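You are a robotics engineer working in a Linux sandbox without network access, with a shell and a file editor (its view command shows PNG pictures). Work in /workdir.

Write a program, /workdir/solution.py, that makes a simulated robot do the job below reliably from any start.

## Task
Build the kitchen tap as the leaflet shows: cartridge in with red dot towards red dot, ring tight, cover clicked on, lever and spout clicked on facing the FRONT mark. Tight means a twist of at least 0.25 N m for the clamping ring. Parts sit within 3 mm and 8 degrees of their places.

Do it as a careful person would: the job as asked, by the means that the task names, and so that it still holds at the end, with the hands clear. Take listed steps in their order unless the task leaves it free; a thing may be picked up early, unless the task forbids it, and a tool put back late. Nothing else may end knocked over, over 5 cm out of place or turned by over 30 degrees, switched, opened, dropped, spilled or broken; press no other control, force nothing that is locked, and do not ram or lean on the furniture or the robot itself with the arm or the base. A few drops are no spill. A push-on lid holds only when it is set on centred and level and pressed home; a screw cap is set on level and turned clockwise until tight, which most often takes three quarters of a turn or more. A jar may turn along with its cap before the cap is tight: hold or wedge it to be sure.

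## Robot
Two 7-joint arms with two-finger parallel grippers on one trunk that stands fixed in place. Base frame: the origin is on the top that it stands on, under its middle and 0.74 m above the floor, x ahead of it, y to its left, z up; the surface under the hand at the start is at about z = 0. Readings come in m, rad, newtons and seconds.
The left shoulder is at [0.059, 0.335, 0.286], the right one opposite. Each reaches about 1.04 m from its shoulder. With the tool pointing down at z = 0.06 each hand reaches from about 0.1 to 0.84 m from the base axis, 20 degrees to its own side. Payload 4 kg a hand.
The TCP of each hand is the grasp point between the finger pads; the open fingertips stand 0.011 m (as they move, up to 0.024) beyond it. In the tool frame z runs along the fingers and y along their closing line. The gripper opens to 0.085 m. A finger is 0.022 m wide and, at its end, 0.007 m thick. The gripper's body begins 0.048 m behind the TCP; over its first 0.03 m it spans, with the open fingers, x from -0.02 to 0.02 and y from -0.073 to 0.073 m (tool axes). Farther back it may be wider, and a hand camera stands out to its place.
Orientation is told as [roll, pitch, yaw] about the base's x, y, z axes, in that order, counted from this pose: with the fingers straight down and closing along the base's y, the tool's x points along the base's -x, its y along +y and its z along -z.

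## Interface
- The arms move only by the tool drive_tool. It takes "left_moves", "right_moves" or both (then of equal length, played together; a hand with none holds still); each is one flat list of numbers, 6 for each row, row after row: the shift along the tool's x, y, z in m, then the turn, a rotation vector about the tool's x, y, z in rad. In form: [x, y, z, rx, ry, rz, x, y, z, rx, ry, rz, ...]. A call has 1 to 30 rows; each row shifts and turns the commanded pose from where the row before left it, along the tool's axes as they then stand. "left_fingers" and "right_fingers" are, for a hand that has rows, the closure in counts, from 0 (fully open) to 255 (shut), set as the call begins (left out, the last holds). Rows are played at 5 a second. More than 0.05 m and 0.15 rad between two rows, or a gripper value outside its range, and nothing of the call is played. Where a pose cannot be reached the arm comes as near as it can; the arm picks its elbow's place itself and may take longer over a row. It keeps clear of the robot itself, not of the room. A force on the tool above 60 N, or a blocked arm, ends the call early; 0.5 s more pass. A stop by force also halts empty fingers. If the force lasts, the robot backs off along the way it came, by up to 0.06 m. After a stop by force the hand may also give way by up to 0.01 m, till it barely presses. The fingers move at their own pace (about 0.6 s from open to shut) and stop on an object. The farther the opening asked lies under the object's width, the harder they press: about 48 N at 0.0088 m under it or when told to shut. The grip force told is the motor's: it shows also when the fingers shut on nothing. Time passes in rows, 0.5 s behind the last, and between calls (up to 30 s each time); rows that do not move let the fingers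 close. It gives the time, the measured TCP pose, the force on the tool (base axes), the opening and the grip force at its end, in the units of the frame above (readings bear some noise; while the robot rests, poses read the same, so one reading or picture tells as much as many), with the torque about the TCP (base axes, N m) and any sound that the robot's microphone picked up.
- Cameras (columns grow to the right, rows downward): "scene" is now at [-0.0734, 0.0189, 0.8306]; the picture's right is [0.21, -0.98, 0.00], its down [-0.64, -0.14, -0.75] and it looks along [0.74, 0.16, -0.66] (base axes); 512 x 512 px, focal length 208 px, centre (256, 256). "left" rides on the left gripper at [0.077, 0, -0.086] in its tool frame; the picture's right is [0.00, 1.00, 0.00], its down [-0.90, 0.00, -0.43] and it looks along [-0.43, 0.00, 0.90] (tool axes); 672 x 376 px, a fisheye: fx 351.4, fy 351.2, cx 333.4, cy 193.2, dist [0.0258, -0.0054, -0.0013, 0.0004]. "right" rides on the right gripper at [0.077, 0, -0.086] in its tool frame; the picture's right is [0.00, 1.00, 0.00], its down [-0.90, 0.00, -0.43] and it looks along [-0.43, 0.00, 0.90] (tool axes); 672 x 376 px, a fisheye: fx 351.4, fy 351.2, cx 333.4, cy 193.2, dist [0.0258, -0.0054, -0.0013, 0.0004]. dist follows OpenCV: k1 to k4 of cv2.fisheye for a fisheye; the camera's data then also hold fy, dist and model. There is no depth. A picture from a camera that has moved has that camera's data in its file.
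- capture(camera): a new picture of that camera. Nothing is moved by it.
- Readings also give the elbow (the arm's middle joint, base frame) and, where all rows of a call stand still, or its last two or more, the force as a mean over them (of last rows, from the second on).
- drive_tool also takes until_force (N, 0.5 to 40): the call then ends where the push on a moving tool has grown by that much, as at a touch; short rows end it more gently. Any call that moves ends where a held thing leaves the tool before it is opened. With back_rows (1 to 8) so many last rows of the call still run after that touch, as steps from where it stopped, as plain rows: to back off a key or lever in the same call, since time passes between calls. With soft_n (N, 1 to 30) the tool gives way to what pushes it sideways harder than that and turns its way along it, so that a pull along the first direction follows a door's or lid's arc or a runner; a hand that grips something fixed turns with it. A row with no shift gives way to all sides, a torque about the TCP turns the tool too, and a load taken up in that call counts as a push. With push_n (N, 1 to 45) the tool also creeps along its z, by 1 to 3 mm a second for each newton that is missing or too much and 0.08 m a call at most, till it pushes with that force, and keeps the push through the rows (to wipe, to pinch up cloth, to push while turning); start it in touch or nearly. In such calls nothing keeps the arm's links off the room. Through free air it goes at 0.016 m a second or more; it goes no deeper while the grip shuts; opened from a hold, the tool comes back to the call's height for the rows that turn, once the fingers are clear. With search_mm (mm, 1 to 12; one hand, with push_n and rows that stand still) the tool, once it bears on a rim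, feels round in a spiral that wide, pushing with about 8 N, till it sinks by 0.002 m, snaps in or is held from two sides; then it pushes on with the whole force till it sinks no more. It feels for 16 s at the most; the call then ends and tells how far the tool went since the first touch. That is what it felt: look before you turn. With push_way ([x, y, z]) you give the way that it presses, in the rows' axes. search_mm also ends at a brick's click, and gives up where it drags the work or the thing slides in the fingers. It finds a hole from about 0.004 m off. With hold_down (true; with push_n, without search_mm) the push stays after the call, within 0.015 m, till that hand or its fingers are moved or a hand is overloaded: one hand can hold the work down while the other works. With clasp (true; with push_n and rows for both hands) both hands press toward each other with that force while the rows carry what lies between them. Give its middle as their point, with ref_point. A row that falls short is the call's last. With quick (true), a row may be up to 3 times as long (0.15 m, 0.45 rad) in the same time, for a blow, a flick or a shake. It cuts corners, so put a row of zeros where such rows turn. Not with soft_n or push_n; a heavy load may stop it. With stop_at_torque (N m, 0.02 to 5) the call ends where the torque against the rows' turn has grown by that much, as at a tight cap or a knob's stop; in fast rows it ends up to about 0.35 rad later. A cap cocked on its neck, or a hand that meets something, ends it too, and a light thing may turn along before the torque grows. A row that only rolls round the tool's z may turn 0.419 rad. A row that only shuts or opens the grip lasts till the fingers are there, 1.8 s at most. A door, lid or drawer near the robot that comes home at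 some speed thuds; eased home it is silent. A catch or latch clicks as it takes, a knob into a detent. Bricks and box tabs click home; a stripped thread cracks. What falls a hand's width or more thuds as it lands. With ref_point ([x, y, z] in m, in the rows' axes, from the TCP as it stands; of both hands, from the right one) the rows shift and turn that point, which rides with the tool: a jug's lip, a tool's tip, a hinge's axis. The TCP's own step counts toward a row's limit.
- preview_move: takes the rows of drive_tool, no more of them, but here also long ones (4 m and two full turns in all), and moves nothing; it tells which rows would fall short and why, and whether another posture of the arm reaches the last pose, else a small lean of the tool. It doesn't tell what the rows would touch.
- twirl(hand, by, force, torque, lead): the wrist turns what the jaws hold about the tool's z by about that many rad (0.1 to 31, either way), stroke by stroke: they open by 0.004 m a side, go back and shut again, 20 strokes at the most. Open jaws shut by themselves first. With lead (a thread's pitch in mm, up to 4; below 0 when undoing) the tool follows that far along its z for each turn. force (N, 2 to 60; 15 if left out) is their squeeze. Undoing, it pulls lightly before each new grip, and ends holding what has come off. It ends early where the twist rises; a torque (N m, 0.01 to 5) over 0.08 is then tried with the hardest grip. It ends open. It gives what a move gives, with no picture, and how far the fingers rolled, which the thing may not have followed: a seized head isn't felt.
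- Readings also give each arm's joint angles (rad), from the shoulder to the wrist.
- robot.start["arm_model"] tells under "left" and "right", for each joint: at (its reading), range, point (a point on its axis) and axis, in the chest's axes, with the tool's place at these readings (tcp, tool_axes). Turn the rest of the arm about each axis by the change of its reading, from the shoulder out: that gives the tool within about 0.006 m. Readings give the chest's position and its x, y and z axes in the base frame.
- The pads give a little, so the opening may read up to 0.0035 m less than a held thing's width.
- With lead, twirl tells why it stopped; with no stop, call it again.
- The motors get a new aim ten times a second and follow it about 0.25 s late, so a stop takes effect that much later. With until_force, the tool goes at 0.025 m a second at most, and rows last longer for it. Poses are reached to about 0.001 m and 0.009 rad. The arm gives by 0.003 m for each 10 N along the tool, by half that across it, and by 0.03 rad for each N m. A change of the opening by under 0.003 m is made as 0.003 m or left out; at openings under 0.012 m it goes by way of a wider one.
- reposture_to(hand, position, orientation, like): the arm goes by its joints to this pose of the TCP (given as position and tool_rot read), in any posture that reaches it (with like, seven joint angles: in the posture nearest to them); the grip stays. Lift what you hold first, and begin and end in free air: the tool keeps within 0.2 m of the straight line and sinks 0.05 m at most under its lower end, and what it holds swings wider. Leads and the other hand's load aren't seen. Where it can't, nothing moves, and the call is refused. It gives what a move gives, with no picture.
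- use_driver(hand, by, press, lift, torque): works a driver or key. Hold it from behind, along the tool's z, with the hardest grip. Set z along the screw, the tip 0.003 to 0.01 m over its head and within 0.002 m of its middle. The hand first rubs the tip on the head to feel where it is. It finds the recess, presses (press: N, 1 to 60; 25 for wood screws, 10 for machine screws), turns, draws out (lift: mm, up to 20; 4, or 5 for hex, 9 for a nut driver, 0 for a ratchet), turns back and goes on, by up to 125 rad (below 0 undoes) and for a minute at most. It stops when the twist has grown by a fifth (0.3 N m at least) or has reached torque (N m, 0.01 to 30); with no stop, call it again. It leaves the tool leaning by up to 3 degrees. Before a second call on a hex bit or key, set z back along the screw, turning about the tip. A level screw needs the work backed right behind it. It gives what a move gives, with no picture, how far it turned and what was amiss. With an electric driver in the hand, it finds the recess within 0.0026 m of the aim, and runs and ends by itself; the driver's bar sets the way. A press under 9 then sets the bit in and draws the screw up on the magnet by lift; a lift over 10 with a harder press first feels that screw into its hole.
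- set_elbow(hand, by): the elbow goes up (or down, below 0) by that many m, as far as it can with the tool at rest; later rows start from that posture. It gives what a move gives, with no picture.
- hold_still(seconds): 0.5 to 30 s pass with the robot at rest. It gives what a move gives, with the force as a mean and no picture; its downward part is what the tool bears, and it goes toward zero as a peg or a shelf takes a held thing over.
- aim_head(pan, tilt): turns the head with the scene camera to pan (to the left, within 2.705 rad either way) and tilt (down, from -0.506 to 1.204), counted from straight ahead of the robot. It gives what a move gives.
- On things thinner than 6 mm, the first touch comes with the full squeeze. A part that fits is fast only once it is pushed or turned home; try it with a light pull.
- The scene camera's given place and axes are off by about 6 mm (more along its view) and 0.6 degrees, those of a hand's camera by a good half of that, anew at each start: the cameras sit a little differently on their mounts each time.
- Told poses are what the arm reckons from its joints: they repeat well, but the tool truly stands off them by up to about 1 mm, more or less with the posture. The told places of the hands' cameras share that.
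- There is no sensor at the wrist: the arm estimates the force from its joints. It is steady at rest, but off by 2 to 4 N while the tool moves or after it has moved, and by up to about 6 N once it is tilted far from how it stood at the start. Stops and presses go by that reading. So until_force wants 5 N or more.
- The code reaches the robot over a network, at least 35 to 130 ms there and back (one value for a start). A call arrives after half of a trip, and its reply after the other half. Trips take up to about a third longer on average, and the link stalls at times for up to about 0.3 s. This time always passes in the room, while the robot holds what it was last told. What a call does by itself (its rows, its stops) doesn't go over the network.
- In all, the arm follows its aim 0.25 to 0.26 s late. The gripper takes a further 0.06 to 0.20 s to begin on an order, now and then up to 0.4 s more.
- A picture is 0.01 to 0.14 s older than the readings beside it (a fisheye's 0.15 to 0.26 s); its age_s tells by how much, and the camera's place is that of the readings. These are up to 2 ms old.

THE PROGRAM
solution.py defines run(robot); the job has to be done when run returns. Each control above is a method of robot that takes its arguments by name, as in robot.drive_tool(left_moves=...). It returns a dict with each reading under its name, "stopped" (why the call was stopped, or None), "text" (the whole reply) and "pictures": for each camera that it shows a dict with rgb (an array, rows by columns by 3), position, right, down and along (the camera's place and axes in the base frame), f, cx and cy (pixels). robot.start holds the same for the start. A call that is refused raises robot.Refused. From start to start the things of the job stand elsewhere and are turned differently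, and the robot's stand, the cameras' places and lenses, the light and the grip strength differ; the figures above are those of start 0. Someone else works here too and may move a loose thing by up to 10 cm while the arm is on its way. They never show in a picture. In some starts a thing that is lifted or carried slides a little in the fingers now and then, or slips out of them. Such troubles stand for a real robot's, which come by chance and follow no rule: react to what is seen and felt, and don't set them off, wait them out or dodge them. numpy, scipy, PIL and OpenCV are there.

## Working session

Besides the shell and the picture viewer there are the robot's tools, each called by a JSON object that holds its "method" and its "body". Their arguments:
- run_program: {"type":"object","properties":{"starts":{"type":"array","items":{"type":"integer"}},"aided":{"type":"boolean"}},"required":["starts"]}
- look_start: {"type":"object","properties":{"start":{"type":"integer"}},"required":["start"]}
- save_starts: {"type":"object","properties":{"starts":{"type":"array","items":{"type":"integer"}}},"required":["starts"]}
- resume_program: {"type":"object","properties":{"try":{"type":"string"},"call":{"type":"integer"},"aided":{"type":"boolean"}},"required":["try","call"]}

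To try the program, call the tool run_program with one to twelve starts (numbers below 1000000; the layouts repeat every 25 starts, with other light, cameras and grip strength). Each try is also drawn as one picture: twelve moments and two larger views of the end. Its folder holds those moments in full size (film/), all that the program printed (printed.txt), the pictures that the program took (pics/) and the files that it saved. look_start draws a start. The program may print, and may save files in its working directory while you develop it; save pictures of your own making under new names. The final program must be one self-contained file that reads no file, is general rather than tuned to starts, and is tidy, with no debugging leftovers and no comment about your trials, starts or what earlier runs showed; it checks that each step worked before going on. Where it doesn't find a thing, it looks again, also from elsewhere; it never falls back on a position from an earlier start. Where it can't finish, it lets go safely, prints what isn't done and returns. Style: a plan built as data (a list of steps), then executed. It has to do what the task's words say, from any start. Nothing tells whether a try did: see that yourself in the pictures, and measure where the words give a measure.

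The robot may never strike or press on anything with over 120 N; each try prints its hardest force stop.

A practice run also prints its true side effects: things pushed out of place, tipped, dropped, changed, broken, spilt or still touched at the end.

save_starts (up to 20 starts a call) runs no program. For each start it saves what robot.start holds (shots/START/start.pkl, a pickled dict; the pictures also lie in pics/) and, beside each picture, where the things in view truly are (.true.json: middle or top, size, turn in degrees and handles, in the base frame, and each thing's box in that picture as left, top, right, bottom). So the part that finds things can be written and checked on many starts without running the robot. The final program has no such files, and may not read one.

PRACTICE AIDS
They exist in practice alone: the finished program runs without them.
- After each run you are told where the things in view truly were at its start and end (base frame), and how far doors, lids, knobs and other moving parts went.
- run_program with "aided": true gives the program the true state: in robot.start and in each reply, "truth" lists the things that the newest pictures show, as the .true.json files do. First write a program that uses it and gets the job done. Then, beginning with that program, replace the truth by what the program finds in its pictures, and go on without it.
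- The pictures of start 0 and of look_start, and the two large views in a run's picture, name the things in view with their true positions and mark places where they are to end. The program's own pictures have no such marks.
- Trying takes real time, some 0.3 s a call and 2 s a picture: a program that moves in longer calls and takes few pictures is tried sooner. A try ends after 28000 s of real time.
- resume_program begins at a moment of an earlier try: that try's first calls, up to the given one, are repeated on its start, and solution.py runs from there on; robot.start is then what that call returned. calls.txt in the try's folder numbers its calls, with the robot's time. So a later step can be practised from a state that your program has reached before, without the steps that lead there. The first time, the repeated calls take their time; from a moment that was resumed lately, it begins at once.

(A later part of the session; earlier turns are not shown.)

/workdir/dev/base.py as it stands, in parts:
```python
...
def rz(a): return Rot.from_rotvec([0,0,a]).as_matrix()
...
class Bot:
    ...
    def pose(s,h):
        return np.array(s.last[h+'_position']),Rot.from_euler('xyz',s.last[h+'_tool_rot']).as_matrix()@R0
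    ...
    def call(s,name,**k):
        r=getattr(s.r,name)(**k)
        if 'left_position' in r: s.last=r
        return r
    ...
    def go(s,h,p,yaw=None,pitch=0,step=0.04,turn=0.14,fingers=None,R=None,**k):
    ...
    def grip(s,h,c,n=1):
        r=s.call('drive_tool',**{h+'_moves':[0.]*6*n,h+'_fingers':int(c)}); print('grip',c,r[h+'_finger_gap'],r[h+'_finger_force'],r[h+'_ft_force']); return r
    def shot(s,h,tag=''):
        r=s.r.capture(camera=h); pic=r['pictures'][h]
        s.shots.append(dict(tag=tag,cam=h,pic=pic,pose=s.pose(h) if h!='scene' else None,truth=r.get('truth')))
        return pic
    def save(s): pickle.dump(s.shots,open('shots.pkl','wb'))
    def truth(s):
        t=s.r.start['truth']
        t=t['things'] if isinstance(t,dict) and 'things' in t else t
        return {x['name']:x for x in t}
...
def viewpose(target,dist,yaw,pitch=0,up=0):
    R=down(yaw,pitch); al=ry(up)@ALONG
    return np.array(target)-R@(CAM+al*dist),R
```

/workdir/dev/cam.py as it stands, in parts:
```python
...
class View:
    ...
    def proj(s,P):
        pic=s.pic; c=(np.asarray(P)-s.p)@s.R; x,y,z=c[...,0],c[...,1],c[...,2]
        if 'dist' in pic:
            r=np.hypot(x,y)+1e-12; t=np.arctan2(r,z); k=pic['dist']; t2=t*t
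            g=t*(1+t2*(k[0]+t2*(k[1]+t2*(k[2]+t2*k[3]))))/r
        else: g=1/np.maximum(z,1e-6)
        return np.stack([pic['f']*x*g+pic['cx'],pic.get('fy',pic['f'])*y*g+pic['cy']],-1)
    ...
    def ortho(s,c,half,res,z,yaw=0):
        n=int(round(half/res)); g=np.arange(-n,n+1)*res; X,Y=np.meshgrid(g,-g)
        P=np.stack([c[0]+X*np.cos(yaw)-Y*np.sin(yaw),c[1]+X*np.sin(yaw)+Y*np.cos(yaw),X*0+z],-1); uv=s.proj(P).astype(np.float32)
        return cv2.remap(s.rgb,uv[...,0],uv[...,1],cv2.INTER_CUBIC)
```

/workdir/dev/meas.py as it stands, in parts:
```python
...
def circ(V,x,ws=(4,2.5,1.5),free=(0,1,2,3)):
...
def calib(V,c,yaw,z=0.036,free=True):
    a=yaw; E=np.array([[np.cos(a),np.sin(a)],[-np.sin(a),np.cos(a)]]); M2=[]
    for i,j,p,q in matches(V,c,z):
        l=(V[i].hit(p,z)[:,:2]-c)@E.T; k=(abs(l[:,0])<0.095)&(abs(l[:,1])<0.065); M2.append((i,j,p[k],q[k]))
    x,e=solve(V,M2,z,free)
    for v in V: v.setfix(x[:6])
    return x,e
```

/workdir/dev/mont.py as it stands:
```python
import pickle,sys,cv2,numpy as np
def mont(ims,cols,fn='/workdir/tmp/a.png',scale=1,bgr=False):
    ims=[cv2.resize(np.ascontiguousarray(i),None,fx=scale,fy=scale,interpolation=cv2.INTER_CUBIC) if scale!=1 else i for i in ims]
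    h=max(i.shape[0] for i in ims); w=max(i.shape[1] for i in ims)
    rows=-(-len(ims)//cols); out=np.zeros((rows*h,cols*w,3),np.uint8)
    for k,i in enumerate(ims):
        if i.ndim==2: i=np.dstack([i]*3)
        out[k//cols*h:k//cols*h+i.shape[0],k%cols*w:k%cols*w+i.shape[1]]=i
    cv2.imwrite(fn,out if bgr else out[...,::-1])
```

View /workdir/tmp/a.png

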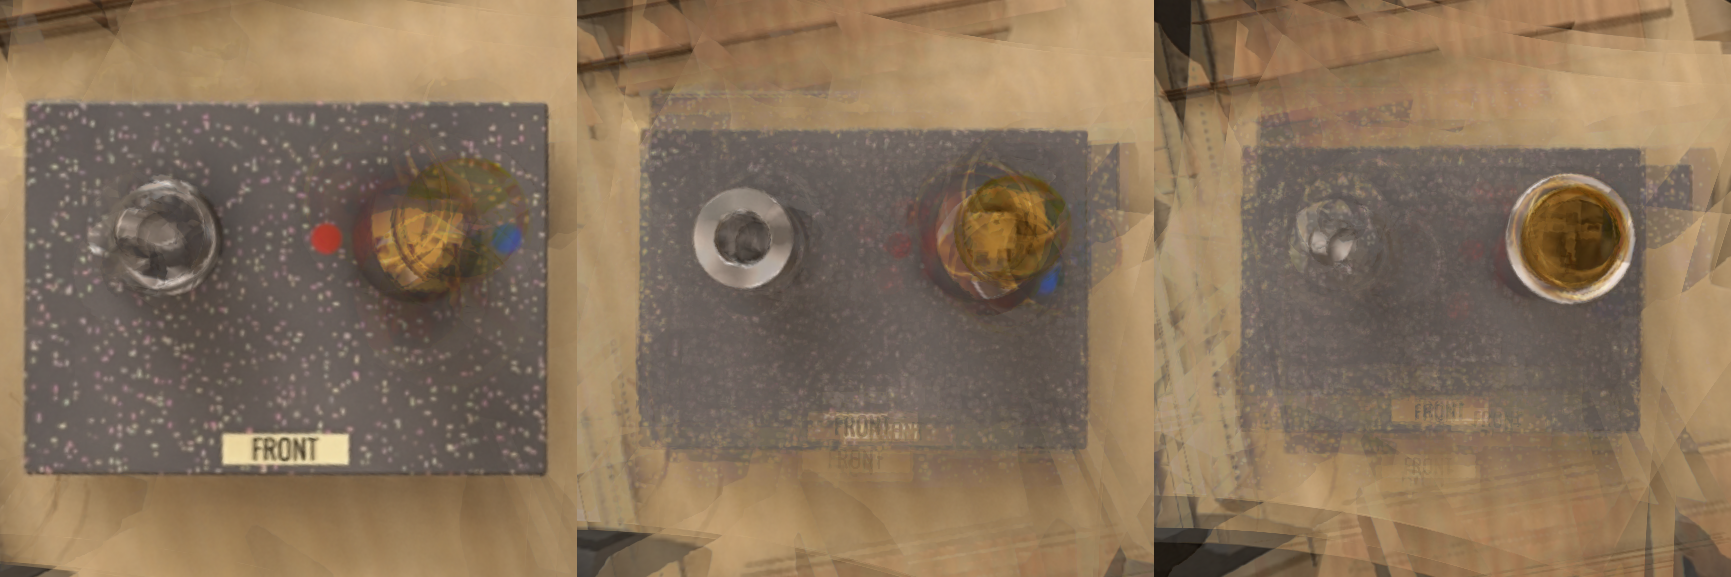

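```bash
cd /workdir; cat > tmp/t.py <<'E'
import sys; sys.path.insert(0,'dev')
from meas import *
S=pickle.load(open('runs/007_start1/shots.pkl','rb'))
c=np.array([0.462,0.017]); a=np.radians(-58); E=np.array([[np.cos(a),np.sin(a)],[-np.sin(a),np.cos(a)]])
for h,f in (('left','L'),('right','R')):
    V=[View(s['pic'],np.load(f'tmp/fix{f}1.npy')) for s in S if s['cam']==h and s['tag']=='b']
    for nm,l,z,r in (('red',(.016,.02),.036,.006),('blue',(.088,.02),.036,.006),('sock in',(-.048,.02),.066,.0105),('sock out',(-.048,.02),.066,.02),('body out',(.052,.02),.084,.025),('neck out',(.052,.02),.094,.020),('neck in',(.052,.02),.094,.018)):
        x,e,n=circ(V,np.r_[c+np.array(l)@E,z,r],ws=(2.5,2,1.5)); print(h,nm,(x[:2]-c)@E.T*1000,x[2:]*1000,round(e,2),n)
    o=np.median([v.ortho(c,0.115,0.00025,.036,a) for v in V],0).astype(float).sum(2); n=460
    gx=abs(np.diff(o[200:700].mean(0))); gy=abs(np.diff(o[:,100:350].mean(1)))
    print((gx[:100].argmax()+.5-n)/4,(gx[800:].argmax()+800.5-n)/4,-(gy[100:200].argmax()+100.5-n)/4,-(gy[720:800].argmax()+720.5-n)/4)
E
python3 tmp/t.py
cat > dev/e4.py <<'E'
def run(robot):
    b=Bot(robot); T=b.truth()
    def look(h,t,d,yaw,pi,tag,safe):
        p,R=viewpose(t,d,np.radians(yaw),pi)
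        q=b.pose(h)[0]; b.go(h,[q[0],q[1],max(safe,q[2])]); b.go(h,[p[0],p[1],max(safe,p[2])],R=R); b.go(h,p,R=R)
        b.call('hold_still',seconds=1.0); b.shot(h,tag)
    S=T['tap slab']; c=np.array(S['centre']); c[2]=0.036
    b.go('right',[0.42,-0.27,0.25],-0.3)
    for nm,z in (('tap cartridge',0.06),('clamping ring',0.02),('tap cover',0.025)):
        t=np.array(T[nm]['centre']); t[2]=z
        for yaw,pi,d in ((-10,0.42,0.16),(-10,0,0.16),(-90,0,0.16),(-90,-0.6,0.17),(-180,-0.6,0.17)):
            if nm!='tap cartridge' and pi<0: d=0.2;pi=-0.3
            look('right',t,d,yaw,pi,nm,0.17)
    for yaw,pi,d in ((-20,0,0.22),(-110,0.42,0.22),(-200,0,0.22),(-180,0,0.32),(-20,0.42,0.32)): look('right',c,d,yaw,pi,'slab',0.25)
    b.go('right',[0.45,-0.3,0.3],-0.5)
    for yaw,pi,d in ((20,0,0.22),(110,0.42,0.22),(200,0,0.22),(180,0,0.32),(20,0.42,0.32)): look('left',c,d,yaw,pi,'slab',0.25)
    t=np.array(T['tap lever']['centre'])
    for yaw,pi,d in ((0,0.42,0.17),(90,0,0.17),(90,-0.6,0.2),(180,-0.5,0.2)): look('left',t,d,yaw,pi,'lever',0.22)
    t=np.array(T['tap spout']['centre'])
    for yaw,pi,d in ((85,-0.9,0.27),(85,-0.4,0.27),(0,0.42,0.27),(0,0,0.27),(180,-0.5,0.27),(265,-0.8,0.25)): look('left',t,d,yaw,pi,'spout',0.25)
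    b.save()
E
cat dev/base.py dev/e4.py > solution.py
```

```text
left red [15.18 19.91] [36.47  5.93] 0.16 746
left blue [87.19 19.89] [36.36  5.89] 0.2 497
left sock in [-49.04  20.21] [64.84 10.34] 0.18 595
left sock out [-49.03  20.03] [66.1  19.89] 0.19 735
left body out [51.2  19.94] [85.78 25.84] 0.16 640
left neck out [52.09 19.72] [93.86 19.4 ] 0.2 501
left neck in [51.08 20.45] [93.63 18.19] 0.19 586
-105.375 103.875 73.625 -74.625
right red [15.85 19.53] [35.52  5.87] 0.16 781
right blue [87.61 19.5 ] [35.87  5.85] 0.23 407
right sock in [-48.04  19.81] [65.35 11.14] 0.17 578
right sock out [-47.94  19.65] [64.87 19.85] 0.16 742
right body out [51.68 19.69] [84.84 25.76] 0.16 581
right neck out [52.54 20.41] [94.52 19.56] 0.22 364
right neck in [51.51 20.3 ] [93.33 18.15] 0.23 490
-103.875 104.125 72.375 -74.375
```

{"method": "run_program", "body": {"starts": [41], "aided": true}}

```text
start 41: the program ran to its end; ended at 260 s after 177 calls; force stops 0; side effects: none; picture: runs/008_start41/film.png
truly, at the start (base frame, m): tap slab middle [0.507, -0.007, 0.047], turned 94.0 degrees; tap cartridge middle [0.518, -0.305, 0.052], turned 95.0 degrees; clamping ring middle [0.511, -0.221, 0.016], turned 95.0 degrees; tap cover middle [0.415, -0.271, 0.018], turned 95.0 degrees; tap lever middle [0.44, 0.199, 0.029], turned 85.0 degrees; tap spout middle [0.46, 0.288, 0.08], turned 85.0 degrees; valve parts board middle [0.46, -0.267, 0.009], turned 95.0 degrees; spout parts board middle [0.46, 0.243, 0.018], turned 85.0 degrees; tap leaflet middle [0.192, 0.003, 0.133], turned 89.0 degrees
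truly, at the end (base frame, m): tap slab middle [0.507, -0.007, 0.047], turned 94.0 degrees; tap cartridge middle [0.518, -0.305, 0.052], turned 95.0 degrees; clamping ring middle [0.511, -0.221, 0.016], turned 95.0 degrees; tap cover middle [0.415, -0.271, 0.018], turned 95.0 degrees; tap lever middle [0.44, 0.199, 0.029], turned 85.0 degrees; tap spout middle [0.46, 0.288, 0.081], turned 85.0 degrees; spout parts board middle [0.461, 0.243, 0.018], turned 85.0 degrees; valve parts board middle [0.46, -0.267, 0.009], turned 95.0 degrees; tap leaflet middle [0.192, 0.003, 0.133], turned 89.0 degrees
```

```bash
cd /workdir; cat > tmp/t.py <<'E'
import sys; sys.path.insert(0,'dev')
from meas import *
S=pickle.load(open('runs/008_start41/shots.pkl','rb'))
c=np.array([0.507,-0.007]); a=np.radians(94); fx={}
for h in ('left','right'):
    V=[View(s['pic']) for s in S if s['cam']==h and s['tag']=='slab']
    x,e=calib(V,c,a); print(h,x*1000,e); fx[h]=x[:6]
pickle.dump(fx,open('tmp/fx41.pkl','wb'))
G=lambda t:[View(s['pic'],fx[s['cam']]) for s in S if s['tag']==t]
for t,p,L in (('tap cartridge',(.518,-.305),(('blue top',.064,.0175),('collar',.075,.012))),('clamping ring',(.511,-.221),(('out',.023,.023),('in',.023,.0125))),('tap cover',(.415,-.271),(('out',.027,.025),('in',.027,.0125)))):
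    for nm,z,r in L:
        x,e,n=circ(G(t),np.r_[p,z,r],ws=(4,3,2,1.5)); print(t,nm,x*1000,round(e,2),n)
# side orthos
def side(v,o,ex,W,H,res):
    gx=np.arange(W[0],W[1],res); gz=np.arange(H[1],H[0],-res); X,Z=np.meshgrid(gx,gz)
    P=np.array([o[0],o[1],0])+X[...,None]*ex+Z[...,None]*np.array([0,0,1.]); uv=v.proj(P).astype(np.float32)
    im=cv2.remap(v.rgb,uv[...,0],uv[...,1],cv2.INTER_CUBIC)
    for z in np.arange(0,H[1],.01): y=int((H[1]-z)/res); im[y:y+1,::6]=(0,255,0)
    for x in np.arange(round(W[0],2),W[1],.01): y=int((x-W[0])/res); im[::6,y:y+1]=(0,255,0) if abs(x)>1e-6 else (255,0,0)
    return im
a=np.radians(85); f=np.array([np.sin(a),-np.cos(a),0])
V=G('tap spout') or G('spout')
ims=[side(V[0],(.46,.288),f,(-.09,.1),(0,.17),.0003),side(V[5],(.46,.288),f,(-.09,.1),(0,.17),.0003)]
V=G('lever'); ims.append(np.vstack([side(V[2],np.array((.44,.199))-np.array([np.cos(a),np.sin(a)])*.013,f,(-.07,.07),(0,.05),.00025),V[0].ortho((.44,.199),.06,.00025,.041,a-np.pi/2)[60:-60].repeat(1,0)[:, :].copy()[:,:481].tolist() and np.pad(V[0].ortho((.44,.199),.07,.00025,.041,a-np.pi/2)[100:-100,:560],0)]))
mont(ims,3)
E
python3 tmp/t.py
```

```text
left [  1.1    3.51   4.35  -2.75  -1.29 -13.83  36.92] 0.12923754502316975
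right [ -0.71   1.67   0.1    4.63  -1.17 -12.64  36.25] 0.24108971854375216
tap cartridge blue top [ 517.54 -304.69   63.91   17.04] 0.12 171
tap cartridge collar [ 517.61 -304.61   73.36   11.76] 0.16 206
clamping ring out [ 510.57 -221.17   22.91   23.  ] 0.17 361
clamping ring in [ 510.82 -221.27   23.42   12.59] 0.16 391
tap cover out [ 414.67 -271.58   27.08   25.73] 0.17 375
tap cover in [ 414.63 -271.45   26.93   12.79] 0.16 416
```

View /workdir/tmp/a.png

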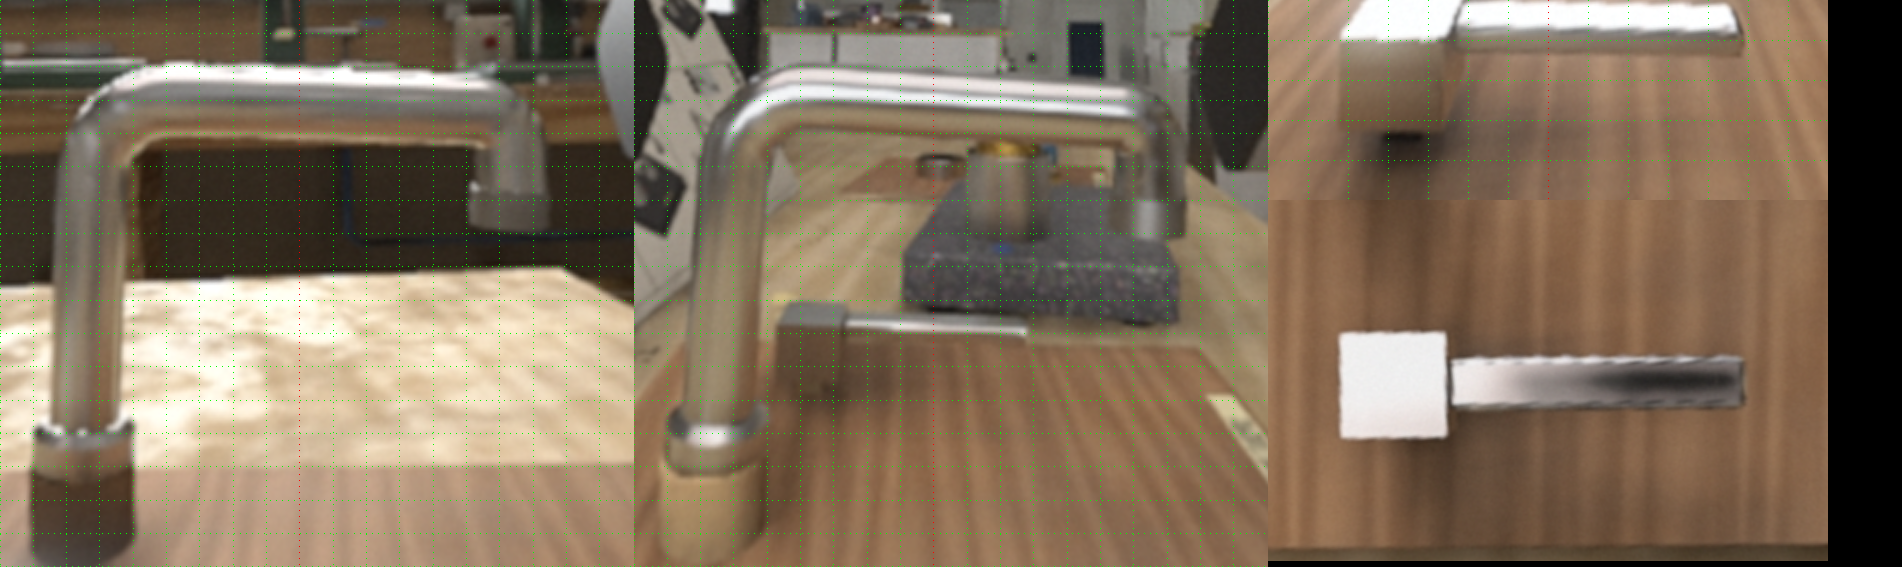

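```bash
cd /workdir
cat >> dev/base.py <<'E'
def tip(gap): return 0.011+np.sqrt(0.05715**2-(gap/2-0.0052)**2)-0.0433
def cnt(gap): return int(np.clip(round(255*(1-gap/0.085)),0,255))
def extra(r):
    return ' | '.join(l for l in r['text'].split('\n') if not l.startswith(('left_','right_','chest','head','t:','left j','right j')))
def say(b,h,tag,r=None):
    r=r or b.last
    print(f"{tag}: t={r['t']} p={np.round(np.array(r[h+'_position'])*1000,1)} rot={np.degrees(r[h+'_tool_rot']).round(1)} F={r[h+'_ft_force']} T={r[h+'_ft_torque']} gap={r[h+'_finger_gap']*1000:.1f} ff={r[h+'_finger_force']} {extra(r)}")
def fine(b,h,p,yaw=None,R=None,**k):
    b.go(h,p,yaw,R=R,**k); b.call('hold_still',seconds=0.6)
    b.go(h,p,yaw,R=R); b.call('hold_still',seconds=0.6)
def zrows(b,h,dz,n,**k):
    return b.call('drive_tool',**{h+'_moves':[0,0,dz/n,0,0,0]*n},**k)
def state(b,names):
    r=b.r.capture(camera='scene')
    for x in r['truth']:
        if any(n in x['name'] for n in names): print('   truth',x['name'],x['centre'],x['yaw'],x['tilt'])
E
cat > dev/e5.py <<'E'
def run(robot):
    b=Bot(robot); T=b.truth(); h='right'
    S=T['tap slab']; a=np.radians(S['yaw']); loc=lambda x,y:np.array(S['centre'][:2])+rz(a)[:2,:2]@[x,y]
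    body=loc(.052,.02); sock=loc(-.048,.02)
    b.go('left',[0.5,0.35,0.35])
    C=T['tap cartridge']; ca=np.radians(C['yaw']); y0=ca-np.pi; y1=a-np.pi
    b.go(h,[*C['centre'][:2],0.2],y0,fingers=cnt(0.035)); say(b,h,'above')
    fine(b,h,[*C['centre'][:2],0.0755+tip(0.01)],y0); say(b,h,'at'); b.shot(h)
    b.grip(h,255); say(b,h,'gripped'); b.shot(h)
    b.go(h,[*C['centre'][:2],0.2],y0); b.go(h,[*body,0.2],y1); fine(b,h,[*body,0.19],y1); say(b,h,'over body'); b.shot(h); state(b,['cartr'])
    for i in range(3):
        zrows(b,h,0.025,5,until_force=8); say(b,h,'down')
        if b.last['stopped']: break
    b.call('hold_still',seconds=1); say(b,h,'held'); zrows(b,h,0,3); say(b,h,'zero')
    zrows(b,h,0,5,push_n=15); say(b,h,'push'); state(b,['cartr']); b.shot(h)
    b.grip(h,cnt(0.035)); zrows(b,h,-0.06,3); state(b,['cartr']); b.call('hold_still',seconds=1); b.shot(h)
    for nm,d,z in (('clamping ring',0.046,0.012),):
        C=T[nm]; y=-1.2
        b.go(h,[*body,0.2],y); b.go(h,[*C['centre'][:2],0.2],y,fingers=cnt(d+0.02)); say(b,h,'above')
        fine(b,h,[*C['centre'][:2],z+tip(d)],y); b.shot(h); b.grip(h,255); say(b,h,'gripped');b.shot(h)
        b.go(h,[*C['centre'][:2],0.18],y); b.go(h,[*body,0.18],y); fine(b,h,[*body,0.155],y); b.shot(h); state(b,['ring'])
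        zrows(b,h,0.05,10,until_force=6); say(b,h,'down'); state(b,['ring']); b.shot(h)
        zrows(b,h,0,5,push_n=6); say(b,h,'push'); state(b,['ring'])
        for i in range(3):
            r=b.call('twirl',hand=h,by=12,force=25,torque=0.4,lead=1.5); say(b,h,'twirl'); state(b,['ring','slab'])
            if r['stopped']: break
        b.shot(h)
    b.save()
E
cat dev/base.py dev/e5.py > solution.py
```

```text
(no output)
```

{"method": "run_program", "body": {"starts": [41], "aided": true}}

```text
start 41: the program ran to its end; ended at 169 s after 57 calls; force stops 0; side effects: none; picture: runs/009_start41/film.png
truly, at the start (base frame, m): tap slab middle [0.507, -0.007, 0.047], turned 94.0 degrees; tap cartridge middle [0.518, -0.305, 0.052], turned 95.0 degrees; clamping ring middle [0.511, -0.221, 0.016], turned 95.0 degrees; tap cover middle [0.415, -0.271, 0.018], turned 95.0 degrees; tap lever middle [0.44, 0.199, 0.029], turned 85.0 degrees; tap spout middle [0.46, 0.288, 0.08], turned 85.0 degrees; valve parts board middle [0.46, -0.267, 0.009], turned 95.0 degrees; spout parts board middle [0.46, 0.243, 0.018], turned 85.0 degrees; tap leaflet middle [0.192, 0.003, 0.133], turned 89.0 degrees
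truly, at the end (base frame, m): tap slab middle [0.504, -0.003, 0.047], turned 95.0 degrees; tap cartridge middle [0.454, -0.302, 0.027], turned 100.0 degrees; clamping ring middle [0.48, 0.047, 0.093], turned -49.0 degrees; tap cover middle [0.415, -0.271, 0.018], turned 95.0 degrees; tap lever middle [0.44, 0.199, 0.029], turned 85.0 degrees; tap spout middle [0.46, 0.288, 0.08], turned 85.0 degrees; spout parts board middle [0.46, 0.243, 0.018], turned 85.0 degrees; tap leaflet middle [0.192, 0.003, 0.133], turned 89.0 degrees; valve parts board middle [0.46, -0.267, 0.009], turned 95.0 degrees
 0.2   0.4 -85. ] F=[0.5, 0.3, 0.8] T=[-0.11, 0.15, 0.11] gap=10.1 ff=40.7 
over body: t=20.4 p=[483.6  43.9 190. ] rot=[  0.3  -0.3 -86. ] F=[0.0, 0.7, 0.2] T=[-0.05, 0.14, 0.04] gap=0.0 ff=32.9 
   truth tap cartridge [0.454, -0.302, 0.027] 100.0 90
down: t=22.3 p=[483.7  44.1 164.8] rot=[  0.2  -0.3 -86. ] F=[0.4, 0.8, -0.8] T=[-0.2, 0.07, -0.01] gap=0.0 ff=32.5 
down: t=23.9 p=[483.6  43.8 139.9] rot=[  0.3  -0.3 -86. ] F=[1.4, 0.5, 0.6] T=[-0.27, 0.28, 0.04] gap=0.0 ff=33.2 
down: t=25.5 p=[483.3  43.9 115.1] rot=[  0.3  -0.3 -86. ] F=[0.5, 1.4, -0.5] T=[-0.36, 0.08, 0.07] gap=0.0 ff=33.4 
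held: t=27.2 p=[483.3  43.9 115.5] rot=[  0.3  -0.3 -86. ] F=[0.3, 1.5, -0.4] T=[-0.36, 0.06, 0.1] gap=0.0 ff=33.2 
zero: t=28.4 p=[483.2  43.9 115.5] rot=[  0.3  -0.3 -86. ] F=[0.4, 1.4, -0.5] T=[-0.35, 0.09, 0.09] gap=0.0 ff=33.1 
push: t=30.0 p=[483.6  44.   85. ] rot=[  0.2  -0.3 -86. ] F=[-0.3, 0.6, 0.0] T=[-0.03, 0.0, 0.0] gap=0.0 ff=33.0 
   truth tap cartridge [0.454, -0.302, 0.027] 100.0 90
grip 150 0.0056 0.2 [-2.8, -1.7, 0.8]
   truth tap cartridge [0.454, -0.302, 0.027] 100.0 90
above: t=42.5 p=[ 509.6 -221.1  199.9] rot=[  0.3   0.1 -68.6] F=[0.7, 1.6, 0.1] T=[-0.27, 0.08, 0.09] gap=66.1 ff=0.1 
grip 255 0.0456 40.8 [1.4, 0.1, 0.3]
gripped: t=49.2 p=[ 510.8 -221.1   33.6] rot=[  0.1  -0.2 -68.7] F=[1.4, 0.1, 0.3] T=[-0.01, 0.2, 0.06] gap=45.6 ff=40.8 
   truth clamping ring [0.484, 0.044, 0.137] 97.0 0
down: t=59.7 p=[483.4  44.1 118.7] rot=[  0.3  -0.1 -69.1] F=[1.0, -0.7, 0.4] T=[0.08, 0.31, -0.06] gap=45.6 ff=39.7 stopped in row 9 (right hand): the force on the tool changed by as much as was asked; the commanded pose now lies on the row's line, as far along as the tool got
   truth clamping ring [0.484, 0.045, 0.101] 97.0 0
push: t=61.6 p=[483.5  44.2 118.7] rot=[  0.2  -0.1 -69.1] F=[0.1, -1.9, 5.4] T=[0.0, 0.4, -0.07] gap=45.6 ff=40.4 
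   truth clamping ring [0.484, 0.045, 0.101] 97.0 0
twirl: t=111.8 p=[480.   46.7 114.6] rot=[  0.2   0.7 143.4] F=[1.1, -0.4, -0.4] T=[0.04, 0.17, 0.01] gap=67.2 ff=0.0 fingers rolled: 12.008 | strokes: 5
   truth tap slab [0.504, -0.003, 0.047] 95.0 0
   truth clamping ring [0.48, 0.047, 0.096] 131.0 0
twirl: t=169.2 p=[480.1  47.  111.6] rot=[   0.3    0.5 -161.5] F=[0.9, 1.8, 0.7] T=[-0.21, 0.29, -0.08] gap=67.2 ff=0.0 fingers rolled: 9.32 | strokes: 6 | stopped: the twist at the wrist rose to the torque asked for
   truth tap slab [0.504, -0.003, 0.047] 95.0 0
   truth clamping ring [0.48, 0.047, 0.093] -49.0 0
```

```bash
cd /workdir; head -6 runs/009_start41/printed.txt | cut -c1-250; head -16 runs/009_start41/calls.txt; python3 - <<'E'
import sys; sys.path.insert(0,'dev')
from mont import *
S=pickle.load(open('runs/009_start41/shots.pkl','rb'))
mont([s['pic']['rgb'][110:,150:520] for s in S],5,scale=1)
E
```

```text
above: t=4.9 p=[ 517.4 -304.7  199.8] rot=[  0.   -0.1 -85.1] F=[-0.3, 0.0, -1.1] T=[-0.13, 0.18, 0.08] gap=35.6 ff=0.0 
at: t=9.5 p=[ 517.6 -304.8  100.9] rot=[  0.1  -0.1 -84.9] F=[0.0, 0.3, 0.1] T=[-0.16, -0.02, -0.02] gap=35.6 ff=0.0 
grip 255 0.0101 40.7 [0.5, 0.3, 0.8]
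gripped: t=10.8 p=[ 517.6 -304.7  101. ] rot=[  0.2   0.4 -85. ] F=[0.5, 0.3, 0.8] T=[-0.11, 0.15, 0.11] gap=10.1 ff=40.7 
over body: t=20.4 p=[483.6  43.9 190. ] rot=[  0.3  -0.3 -86. ] F=[0.0, 0.7, 0.2] T=[-0.05, 0.14, 0.04] gap=0.0 ff=32.9 
   truth tap cartridge [0.454, -0.302, 0.027] 100.0 90
1 1.9 s drive_tool
2 4.9 s drive_tool
3 6.2 s drive_tool
4 7.5 s hold_still
5 8.3 s drive_tool
6 9.5 s hold_still
7 9.6 s capture
8 10.8 s drive_tool
9 11.0 s capture
10 12.4 s drive_tool
11 15.6 s drive_tool
12 17.2 s drive_tool
13 18.4 s hold_still
14 19.2 s drive_tool
15 20.4 s hold_still
16 20.5 s capture
```

View /workdir/tmp/a.png

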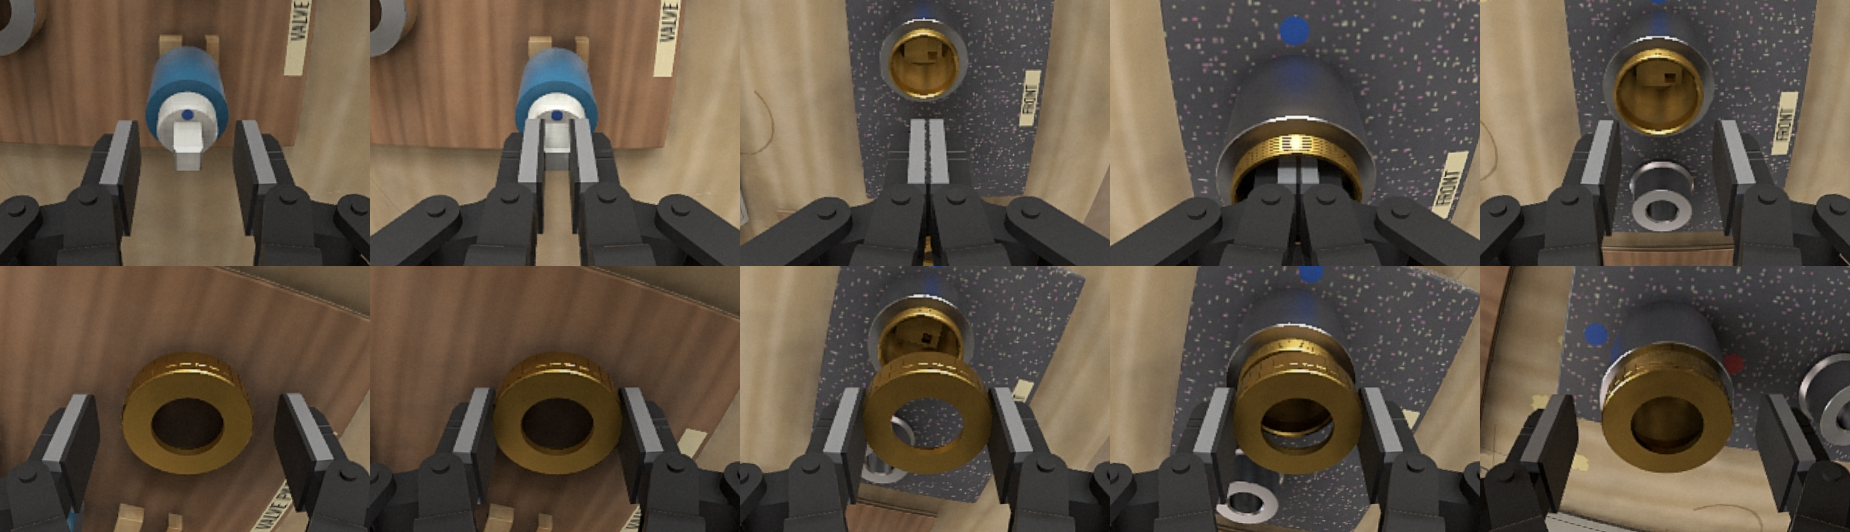

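```bash
cd /workdir; cat > dev/e5.py <<'E'
def run(robot):
    b=Bot(robot); T=b.truth(); h='right'
    S=T['tap slab']; a=np.radians(S['yaw']); loc=lambda x,y:np.array(S['centre'][:2])+rz(a)[:2,:2]@[x,y]
    body=loc(.052,.02); sock=loc(-.048,.02)
    b.go('left',[0.55,0.35,0.35])
    C=T['tap cartridge']; ca=np.radians(C['yaw']); y0=ca-np.pi; y1=a-np.pi
    b.go(h,[*C['centre'][:2],0.2],y0,fingers=cnt(0.035))
    fine(b,h,[*C['centre'][:2],0.0755+tip(0.01)],y0); b.shot(h)
    b.grip(h,255); b.shot(h)
    b.go(h,[*C['centre'][:2],0.2],y0); say(b,h,'lifted'); b.go(h,[*body,0.2],y1); say(b,h,'carried'); fine(b,h,[*body,0.19],y1); b.shot(h); state(b,['cartr'])
    if b.last['right_finger_gap']<0.005: b.save(); return
    for i in range(3):
        zrows(b,h,0.025,5,until_force=8); say(b,h,'down')
        if b.last['stopped']: break
    zrows(b,h,0,5,push_n=15); say(b,h,'push'); zrows(b,h,0,3); say(b,h,'zero'); state(b,['cartr']); b.shot(h)
    b.grip(h,cnt(0.035)); zrows(b,h,-0.06,3); state(b,['cartr']); b.call('hold_still',seconds=1); b.shot(h)
    b.save()
E
cat dev/base.py dev/e5.py > solution.py
```

```text
(no output)
```

{"method": "run_program", "body": {"starts": [41,16], "aided": true}}

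```text
start 41: the program ran to its end; ended at 29 s after 27 calls; force stops 0; side effects: none; picture: runs/010_start41/film.png
truly, at the start (base frame, m): tap slab middle [0.507, -0.007, 0.047], turned 94.0 degrees; tap cartridge middle [0.518, -0.305, 0.052], turned 95.0 degrees; clamping ring middle [0.511, -0.221, 0.016], turned 95.0 degrees; tap cover middle [0.415, -0.271, 0.018], turned 95.0 degrees; tap lever middle [0.44, 0.199, 0.029], turned 85.0 degrees; tap spout middle [0.46, 0.288, 0.08], turned 85.0 degrees; valve parts board middle [0.46, -0.267, 0.009], turned 95.0 degrees; spout parts board middle [0.46, 0.243, 0.018], turned 85.0 degrees; tap leaflet middle [0.192, 0.003, 0.133], turned 89.0 degrees
truly, at the end (base frame, m): tap slab middle [0.507, -0.007, 0.047], turned 94.0 degrees; tap cartridge middle [0.483, 0.044, 0.117], turned 94.0 degrees; clamping ring middle [0.511, -0.221, 0.016], turned 95.0 degrees; tap cover middle [0.415, -0.271, 0.018], turned 95.0 degrees; tap lever middle [0.44, 0.199, 0.029], turned 85.0 degrees; tap spout middle [0.46, 0.288, 0.08], turned 85.0 degrees; spout parts board middle [0.46, 0.243, 0.018], turned 85.0 degrees; tap leaflet middle [0.192, 0.003, 0.133], turned 89.0 degrees; valve parts board middle [0.46, -0.267, 0.009], turned 95.0 degrees
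grip 255 0.0101 40.8 [0.7, -0.2, 3.8]
lifted: t=12.1 p=[ 517.4 -304.9  200.1] rot=[  0.    0.  -84.9] F=[1.6, 1.0, -0.5] T=[-0.18, 0.27, 0.05] gap=10.1 ff=41.2 
carried: t=14.6 p=[484.   44.2 199.5] rot=[  0.4   0.1 -86. ] F=[1.0, 1.3, -1.2] T=[-0.23, 0.12, 0.02] gap=10.1 ff=41.2 
   truth tap cartridge [0.483, 0.044, 0.141] 94.0 0
down: t=20.8 p=[483.3  43.6 171.4] rot=[ -0.1   0.2 -86. ] F=[1.9, 0.4, -2.3] T=[0.09, 0.22, 0.06] gap=10.1 ff=40.9 stopped in row 5 (right hand): the force on the tool changed by as much as was asked; the commanded pose now lies on the row's line, as far along as the tool got
push: t=22.4 p=[483.5  43.6 166. ] rot=[  0.    0.1 -86. ] F=[1.1, -0.6, 10.5] T=[-0.25, 0.29, 0.0] gap=10.1 ff=40.6 
zero: t=23.6 p=[483.4  43.5 165.8] rot=[  0.1   0.2 -86. ] F=[0.4, -1.0, 11.0] T=[-0.27, 0.37, -0.05] gap=10.1 ff=40.6 
   truth tap cartridge [0.483, 0.044, 0.117] 94.0 0
grip 150 0.0347 0.1 [1.8, 0.7, -0.2]
   truth tap cartridge [0.483, 0.044, 0.117] 94.0 0

start 16: the program ran to its end; ended at 29 s after 27 calls; force stops 0; side effects: none; picture: runs/010_start16/film.png
truly, at the start (base frame, m): tap slab middle [0.507, -0.007, 0.047], turned 94.0 degrees; tap cartridge middle [0.518, -0.305, 0.052], turned 95.0 degrees; clamping ring middle [0.511, -0.221, 0.016], turned 95.0 degrees; tap cover middle [0.415, -0.271, 0.018], turned 95.0 degrees; tap lever middle [0.44, 0.199, 0.029], turned 85.0 degrees; tap spout middle [0.46, 0.288, 0.08], turned 85.0 degrees; valve parts board middle [0.46, -0.267, 0.009], turned 95.0 degrees; spout parts board middle [0.46, 0.243, 0.018], turned 85.0 degrees; tap leaflet middle [0.192, 0.003, 0.133], turned 89.0 degrees
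truly, at the end (base frame, m): tap slab middle [0.507, -0.007, 0.047], turned 94.0 degrees; tap cartridge middle [0.483, 0.044, 0.119], turned 94.0 degrees; clamping ring middle [0.511, -0.221, 0.016], turned 95.0 degrees; tap cover middle [0.415, -0.271, 0.018], turned 95.0 degrees; tap lever middle [0.44, 0.199, 0.029], turned 85.0 degrees; tap spout middle [0.46, 0.288, 0.08], turned 85.0 degrees; spout parts board middle [0.46, 0.243, 0.018], turned 85.0 degrees; tap leaflet middle [0.192, 0.003, 0.133], turned 89.0 degrees; valve parts board middle [0.46, -0.267, 0.009], turned 95.0 degrees
grip 255 0.0101 40.5 [-1.4, -0.7, -0.1]
lifted: t=12.1 p=[ 517.7 -305.7  201. ] rot=[  0.   -0.1 -85.1] F=[-0.2, 0.1, -1.0] T=[0.06, 0.04, 0.06] gap=10.1 ff=40.4 
carried: t=15.2 p=[484.1  42.6 201.9] rot=[ -0.1   0.6 -85.9] F=[0.1, -0.1, -0.9] T=[0.0, -0.01, 0.22] gap=10.1 ff=41.0 
   truth tap cartridge [0.483, 0.044, 0.136] 94.0 0
down: t=21.4 p=[484.1  44.7 176.6] rot=[  0.1  -0.2 -85.9] F=[1.7, 0.3, -1.1] T=[0.19, 0.16, 0.28] gap=10.1 ff=40.5 stopped in row 5 (right hand): the force on the tool changed by as much as was asked; the commanded pose now lies on the row's line, as far along as the tool got
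push: t=22.9 p=[483.6  44.6 172.5] rot=[  0.3  -0.1 -85.9] F=[0.3, -1.2, 11.2] T=[0.19, 0.18, 0.28] gap=10.1 ff=40.6 
zero: t=24.1 p=[483.6  44.6 172.4] rot=[  0.3  -0.1 -85.9] F=[0.3, -1.1, 11.2] T=[0.18, 0.18, 0.29] gap=10.1 ff=40.2 
   truth tap cartridge [0.483, 0.044, 0.119] 94.0 1
grip 150 0.0349 0.1 [0.3, -0.8, 0.7]
   truth tap cartridge [0.483, 0.044, 0.119] 94.0 1
```

```bash
cd /workdir; cat runs/010_start41/calls.txt | tail -12; cat > dev/e6.py <<'E'
def run(robot):
    b=Bot(robot); h='right'
    b.call('hold_still',seconds=0.5)
    for i in range(22):
        zrows(b,h,0.002,1); r=b.call('hold_still',seconds=0.5); print(round(r['right_position'][2]*1000,1),r['right_ft_force'],r['right_ft_torque'],extra(r))
        if r['right_ft_force'][2]>40: break
    state(b,['cartr']); b.shot(h); b.save()
E
cat dev/base.py dev/e6.py > solution.py
```

```text
16 18.8 s capture
17 19.0 s capture
18 20.8 s drive_tool
19 22.4 s drive_tool
20 23.6 s drive_tool
21 23.8 s capture
22 23.9 s capture
23 25.5 s drive_tool
24 26.7 s drive_tool
25 26.9 s capture
26 28.5 s hold_still
27 28.6 s capture
```

{"method": "resume_program", "body": {"try": "runs/010_start41", "call": 18, "aided": true}}

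```text
start 41: the program ran to its end; ended at 65 s after 47 calls; force stops 0; side effects: mixtap cartridge is still touched; picture: runs/011_start41/film.png
truly, at the start (base frame, m): tap slab middle [0.507, -0.007, 0.047], turned 94.0 degrees; tap cartridge middle [0.518, -0.305, 0.052], turned 95.0 degrees; clamping ring middle [0.511, -0.221, 0.016], turned 95.0 degrees; tap cover middle [0.415, -0.271, 0.018], turned 95.0 degrees; tap lever middle [0.44, 0.199, 0.029], turned 85.0 degrees; tap spout middle [0.46, 0.288, 0.08], turned 85.0 degrees; valve parts board middle [0.46, -0.267, 0.009], turned 95.0 degrees; spout parts board middle [0.46, 0.243, 0.018], turned 85.0 degrees; tap leaflet middle [0.192, 0.003, 0.133], turned 89.0 degrees
truly, at the end (base frame, m): tap slab middle [0.507, -0.007, 0.047], turned 94.0 degrees; tap cartridge middle [0.483, 0.044, 0.088], turned 94.0 degrees; clamping ring middle [0.511, -0.221, 0.016], turned 95.0 degrees; tap cover middle [0.415, -0.271, 0.018], turned 95.0 degrees; tap lever middle [0.44, 0.199, 0.029], turned 85.0 degrees; tap spout middle [0.46, 0.288, 0.08], turned 85.0 degrees; spout parts board middle [0.46, 0.243, 0.018], turned 85.0 degrees; tap leaflet middle [0.192, 0.003, 0.133], turned 89.0 degrees; valve parts board middle [0.46, -0.267, 0.009], turned 95.0 degrees
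171.4 [1.0, -0.4, 0.8] [0.03, 0.3, 0.02] 
171.4 [0.6, 0.3, 3.8] [0.05, 0.27, 0.03] 
171.4 [-0.1, -1.2, 7.2] [-0.01, 0.35, 0.02] 
170.3 [0.6, -1.2, 8.4] [-0.07, 0.51, 0.03] 
168.4 [0.8, -1.4, 8.9] [-0.28, 0.42, 0.02] 
167.7 [0.8, -0.9, 10.5] [-0.24, 0.31, 0.08] 
167.3 [-0.8, -2.3, 13.4] [-0.28, 0.36, 0.08] 
164.9 [-0.9, -1.9, 13.0] [-0.37, 0.38, 0.25] 
162.4 [-0.3, -1.9, 12.3] [-0.25, 0.34, 0.07] 
161.0 [0.0, -1.2, 11.9] [-0.19, 0.34, 0.15] 
157.9 [0.4, -0.3, 10.6] [-0.31, 0.37, 0.07] 
156.4 [-0.7, -1.8, 13.3] [-0.42, 0.33, 0.0] 
154.9 [-0.8, -0.9, 12.8] [-0.29, 0.29, 0.08] 
152.2 [-1.6, -2.4, 13.0] [-0.26, 0.11, 0.12] 
150.5 [-1.6, -1.2, 12.0] [-0.09, 0.06, 0.09] 
149.0 [-2.0, -2.0, 12.9] [-0.21, -0.02, 0.19] 
146.8 [-2.4, -2.2, 12.8] [-0.2, -0.09, 0.11] 
144.7 [-1.8, -2.9, 12.5] [-0.14, 0.16, 0.12] 
142.8 [-2.3, -3.7, 12.7] [-0.09, 0.19, 0.09] 
141.1 [-2.2, -3.9, 12.6] [-0.16, 0.19, 0.03] 
138.8 [-2.3, -3.9, 12.3] [-0.1, 0.12, 0.08] 
136.9 [-3.1, -3.9, 12.7] [-0.12, -0.09, 0.1] 
   truth tap cartridge [0.483, 0.044, 0.088] 94.0 1
```

```bash
cd /workdir
cat > dev/e6.py <<'E'
def trace(b,h,n,step,fmax):
    for i in range(n):
        r0=zrows(b,h,step,1); r=b.call('hold_still',seconds=0.5); print('  ',round(r[h+'_position'][2]*1000,1),r[h+'_ft_force'],extra(r0),extra(r))
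        if r[h+'_ft_force'][2]>fmax: break
def run(robot):
    b=Bot(robot); h='right'
    b.call('hold_still',seconds=0.5)
    T={x['name']:x for x in robot.capture(camera='scene')['truth']}
    S=T['tap slab']; a=np.radians(S['yaw']); loc=lambda x,y:np.array(S['centre'][:2])+rz(a)[:2,:2]@[x,y]
    body=loc(.052,.02); sock=loc(-.048,.02)
    trace(b,h,12,0.002,38); state(b,['cartr'])
    b.grip(h,cnt(0.035)); zrows(b,h,-0.03,3); state(b,['cartr']); b.call('hold_still',seconds=1); b.shot(h)
    for nm,d,z in (('clamping ring',0.046,0.012),('tap cover',0.052,0.013)):
        C={x['name']:x for x in robot.capture(camera='scene')['truth']}.get(nm) or T[nm]; y=-1.2
        b.go(h,[*body,0.2],y); b.go(h,[*C['centre'][:2],0.2],y,fingers=cnt(d+0.02))
        fine(b,h,[*C['centre'][:2],z+tip(d)],y); b.grip(h,255)
        b.go(h,[*C['centre'][:2],0.18],y); b.go(h,[*body,0.18],y); fine(b,h,[*body,0.155],y); b.shot(h); state(b,[nm])
        zrows(b,h,0.05,10,until_force=6); say(b,h,'down'); state(b,[nm]); b.shot(h)
        if d<0.05:
            zrows(b,h,0,5,push_n=6); say(b,h,'push')
            for i in range(3):
                r=b.call('twirl',hand=h,by=25,force=25,torque=0.4,lead=1.5); say(b,h,'twirl'); state(b,['ring','slab','cartr'])
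                if 'twist' in r['text']: break
        else:
            trace(b,h,15,0.0015,42); state(b,[nm]); b.grip(h,cnt(0.07))
        zrows(b,h,-0.03,3); b.call('hold_still',seconds=1); b.shot(h); state(b,[nm])
    b.go(h,[*body,0.25]); b.go(h,[0.4,-0.3,0.3],-1)
    h='left'; y=a-np.pi/2
    C=T.get('tap lever') or dict(centre=[.44,.199],yaw=85); ca=np.radians(C['yaw']); hub=np.array(C['centre'][:2])+rz(ca)[:2,:2]@[0,0.0385]; y0=ca-np.pi/2
    b.go(h,[*hub,0.22],y0,fingers=cnt(0.05)); fine(b,h,[*hub,0.024+tip(0.026)],y0); b.shot(h); b.grip(h,255); b.shot(h)
    b.go(h,[*hub,0.2],y0); b.go(h,[*body,0.2],y); fine(b,h,[*body,0.165],y); b.shot(h); state(b,['lever'])
    zrows(b,h,0.05,10,until_force=6); say(b,h,'down'); state(b,['lever'])
    trace(b,h,20,0.0015,42); state(b,['lever']); b.grip(h,cnt(0.05)); zrows(b,h,-0.03,3); b.call('hold_still',seconds=1); b.shot(h); state(b,['lever'])
    b.go(h,[*body,0.25])
    b.save()
E
cat dev/base.py dev/e6.py > solution.py; tail -3 runs/011_start41/calls.txt
```

```text
63 64.6 s hold_still
64 64.7 s capture
65 64.8 s capture
```

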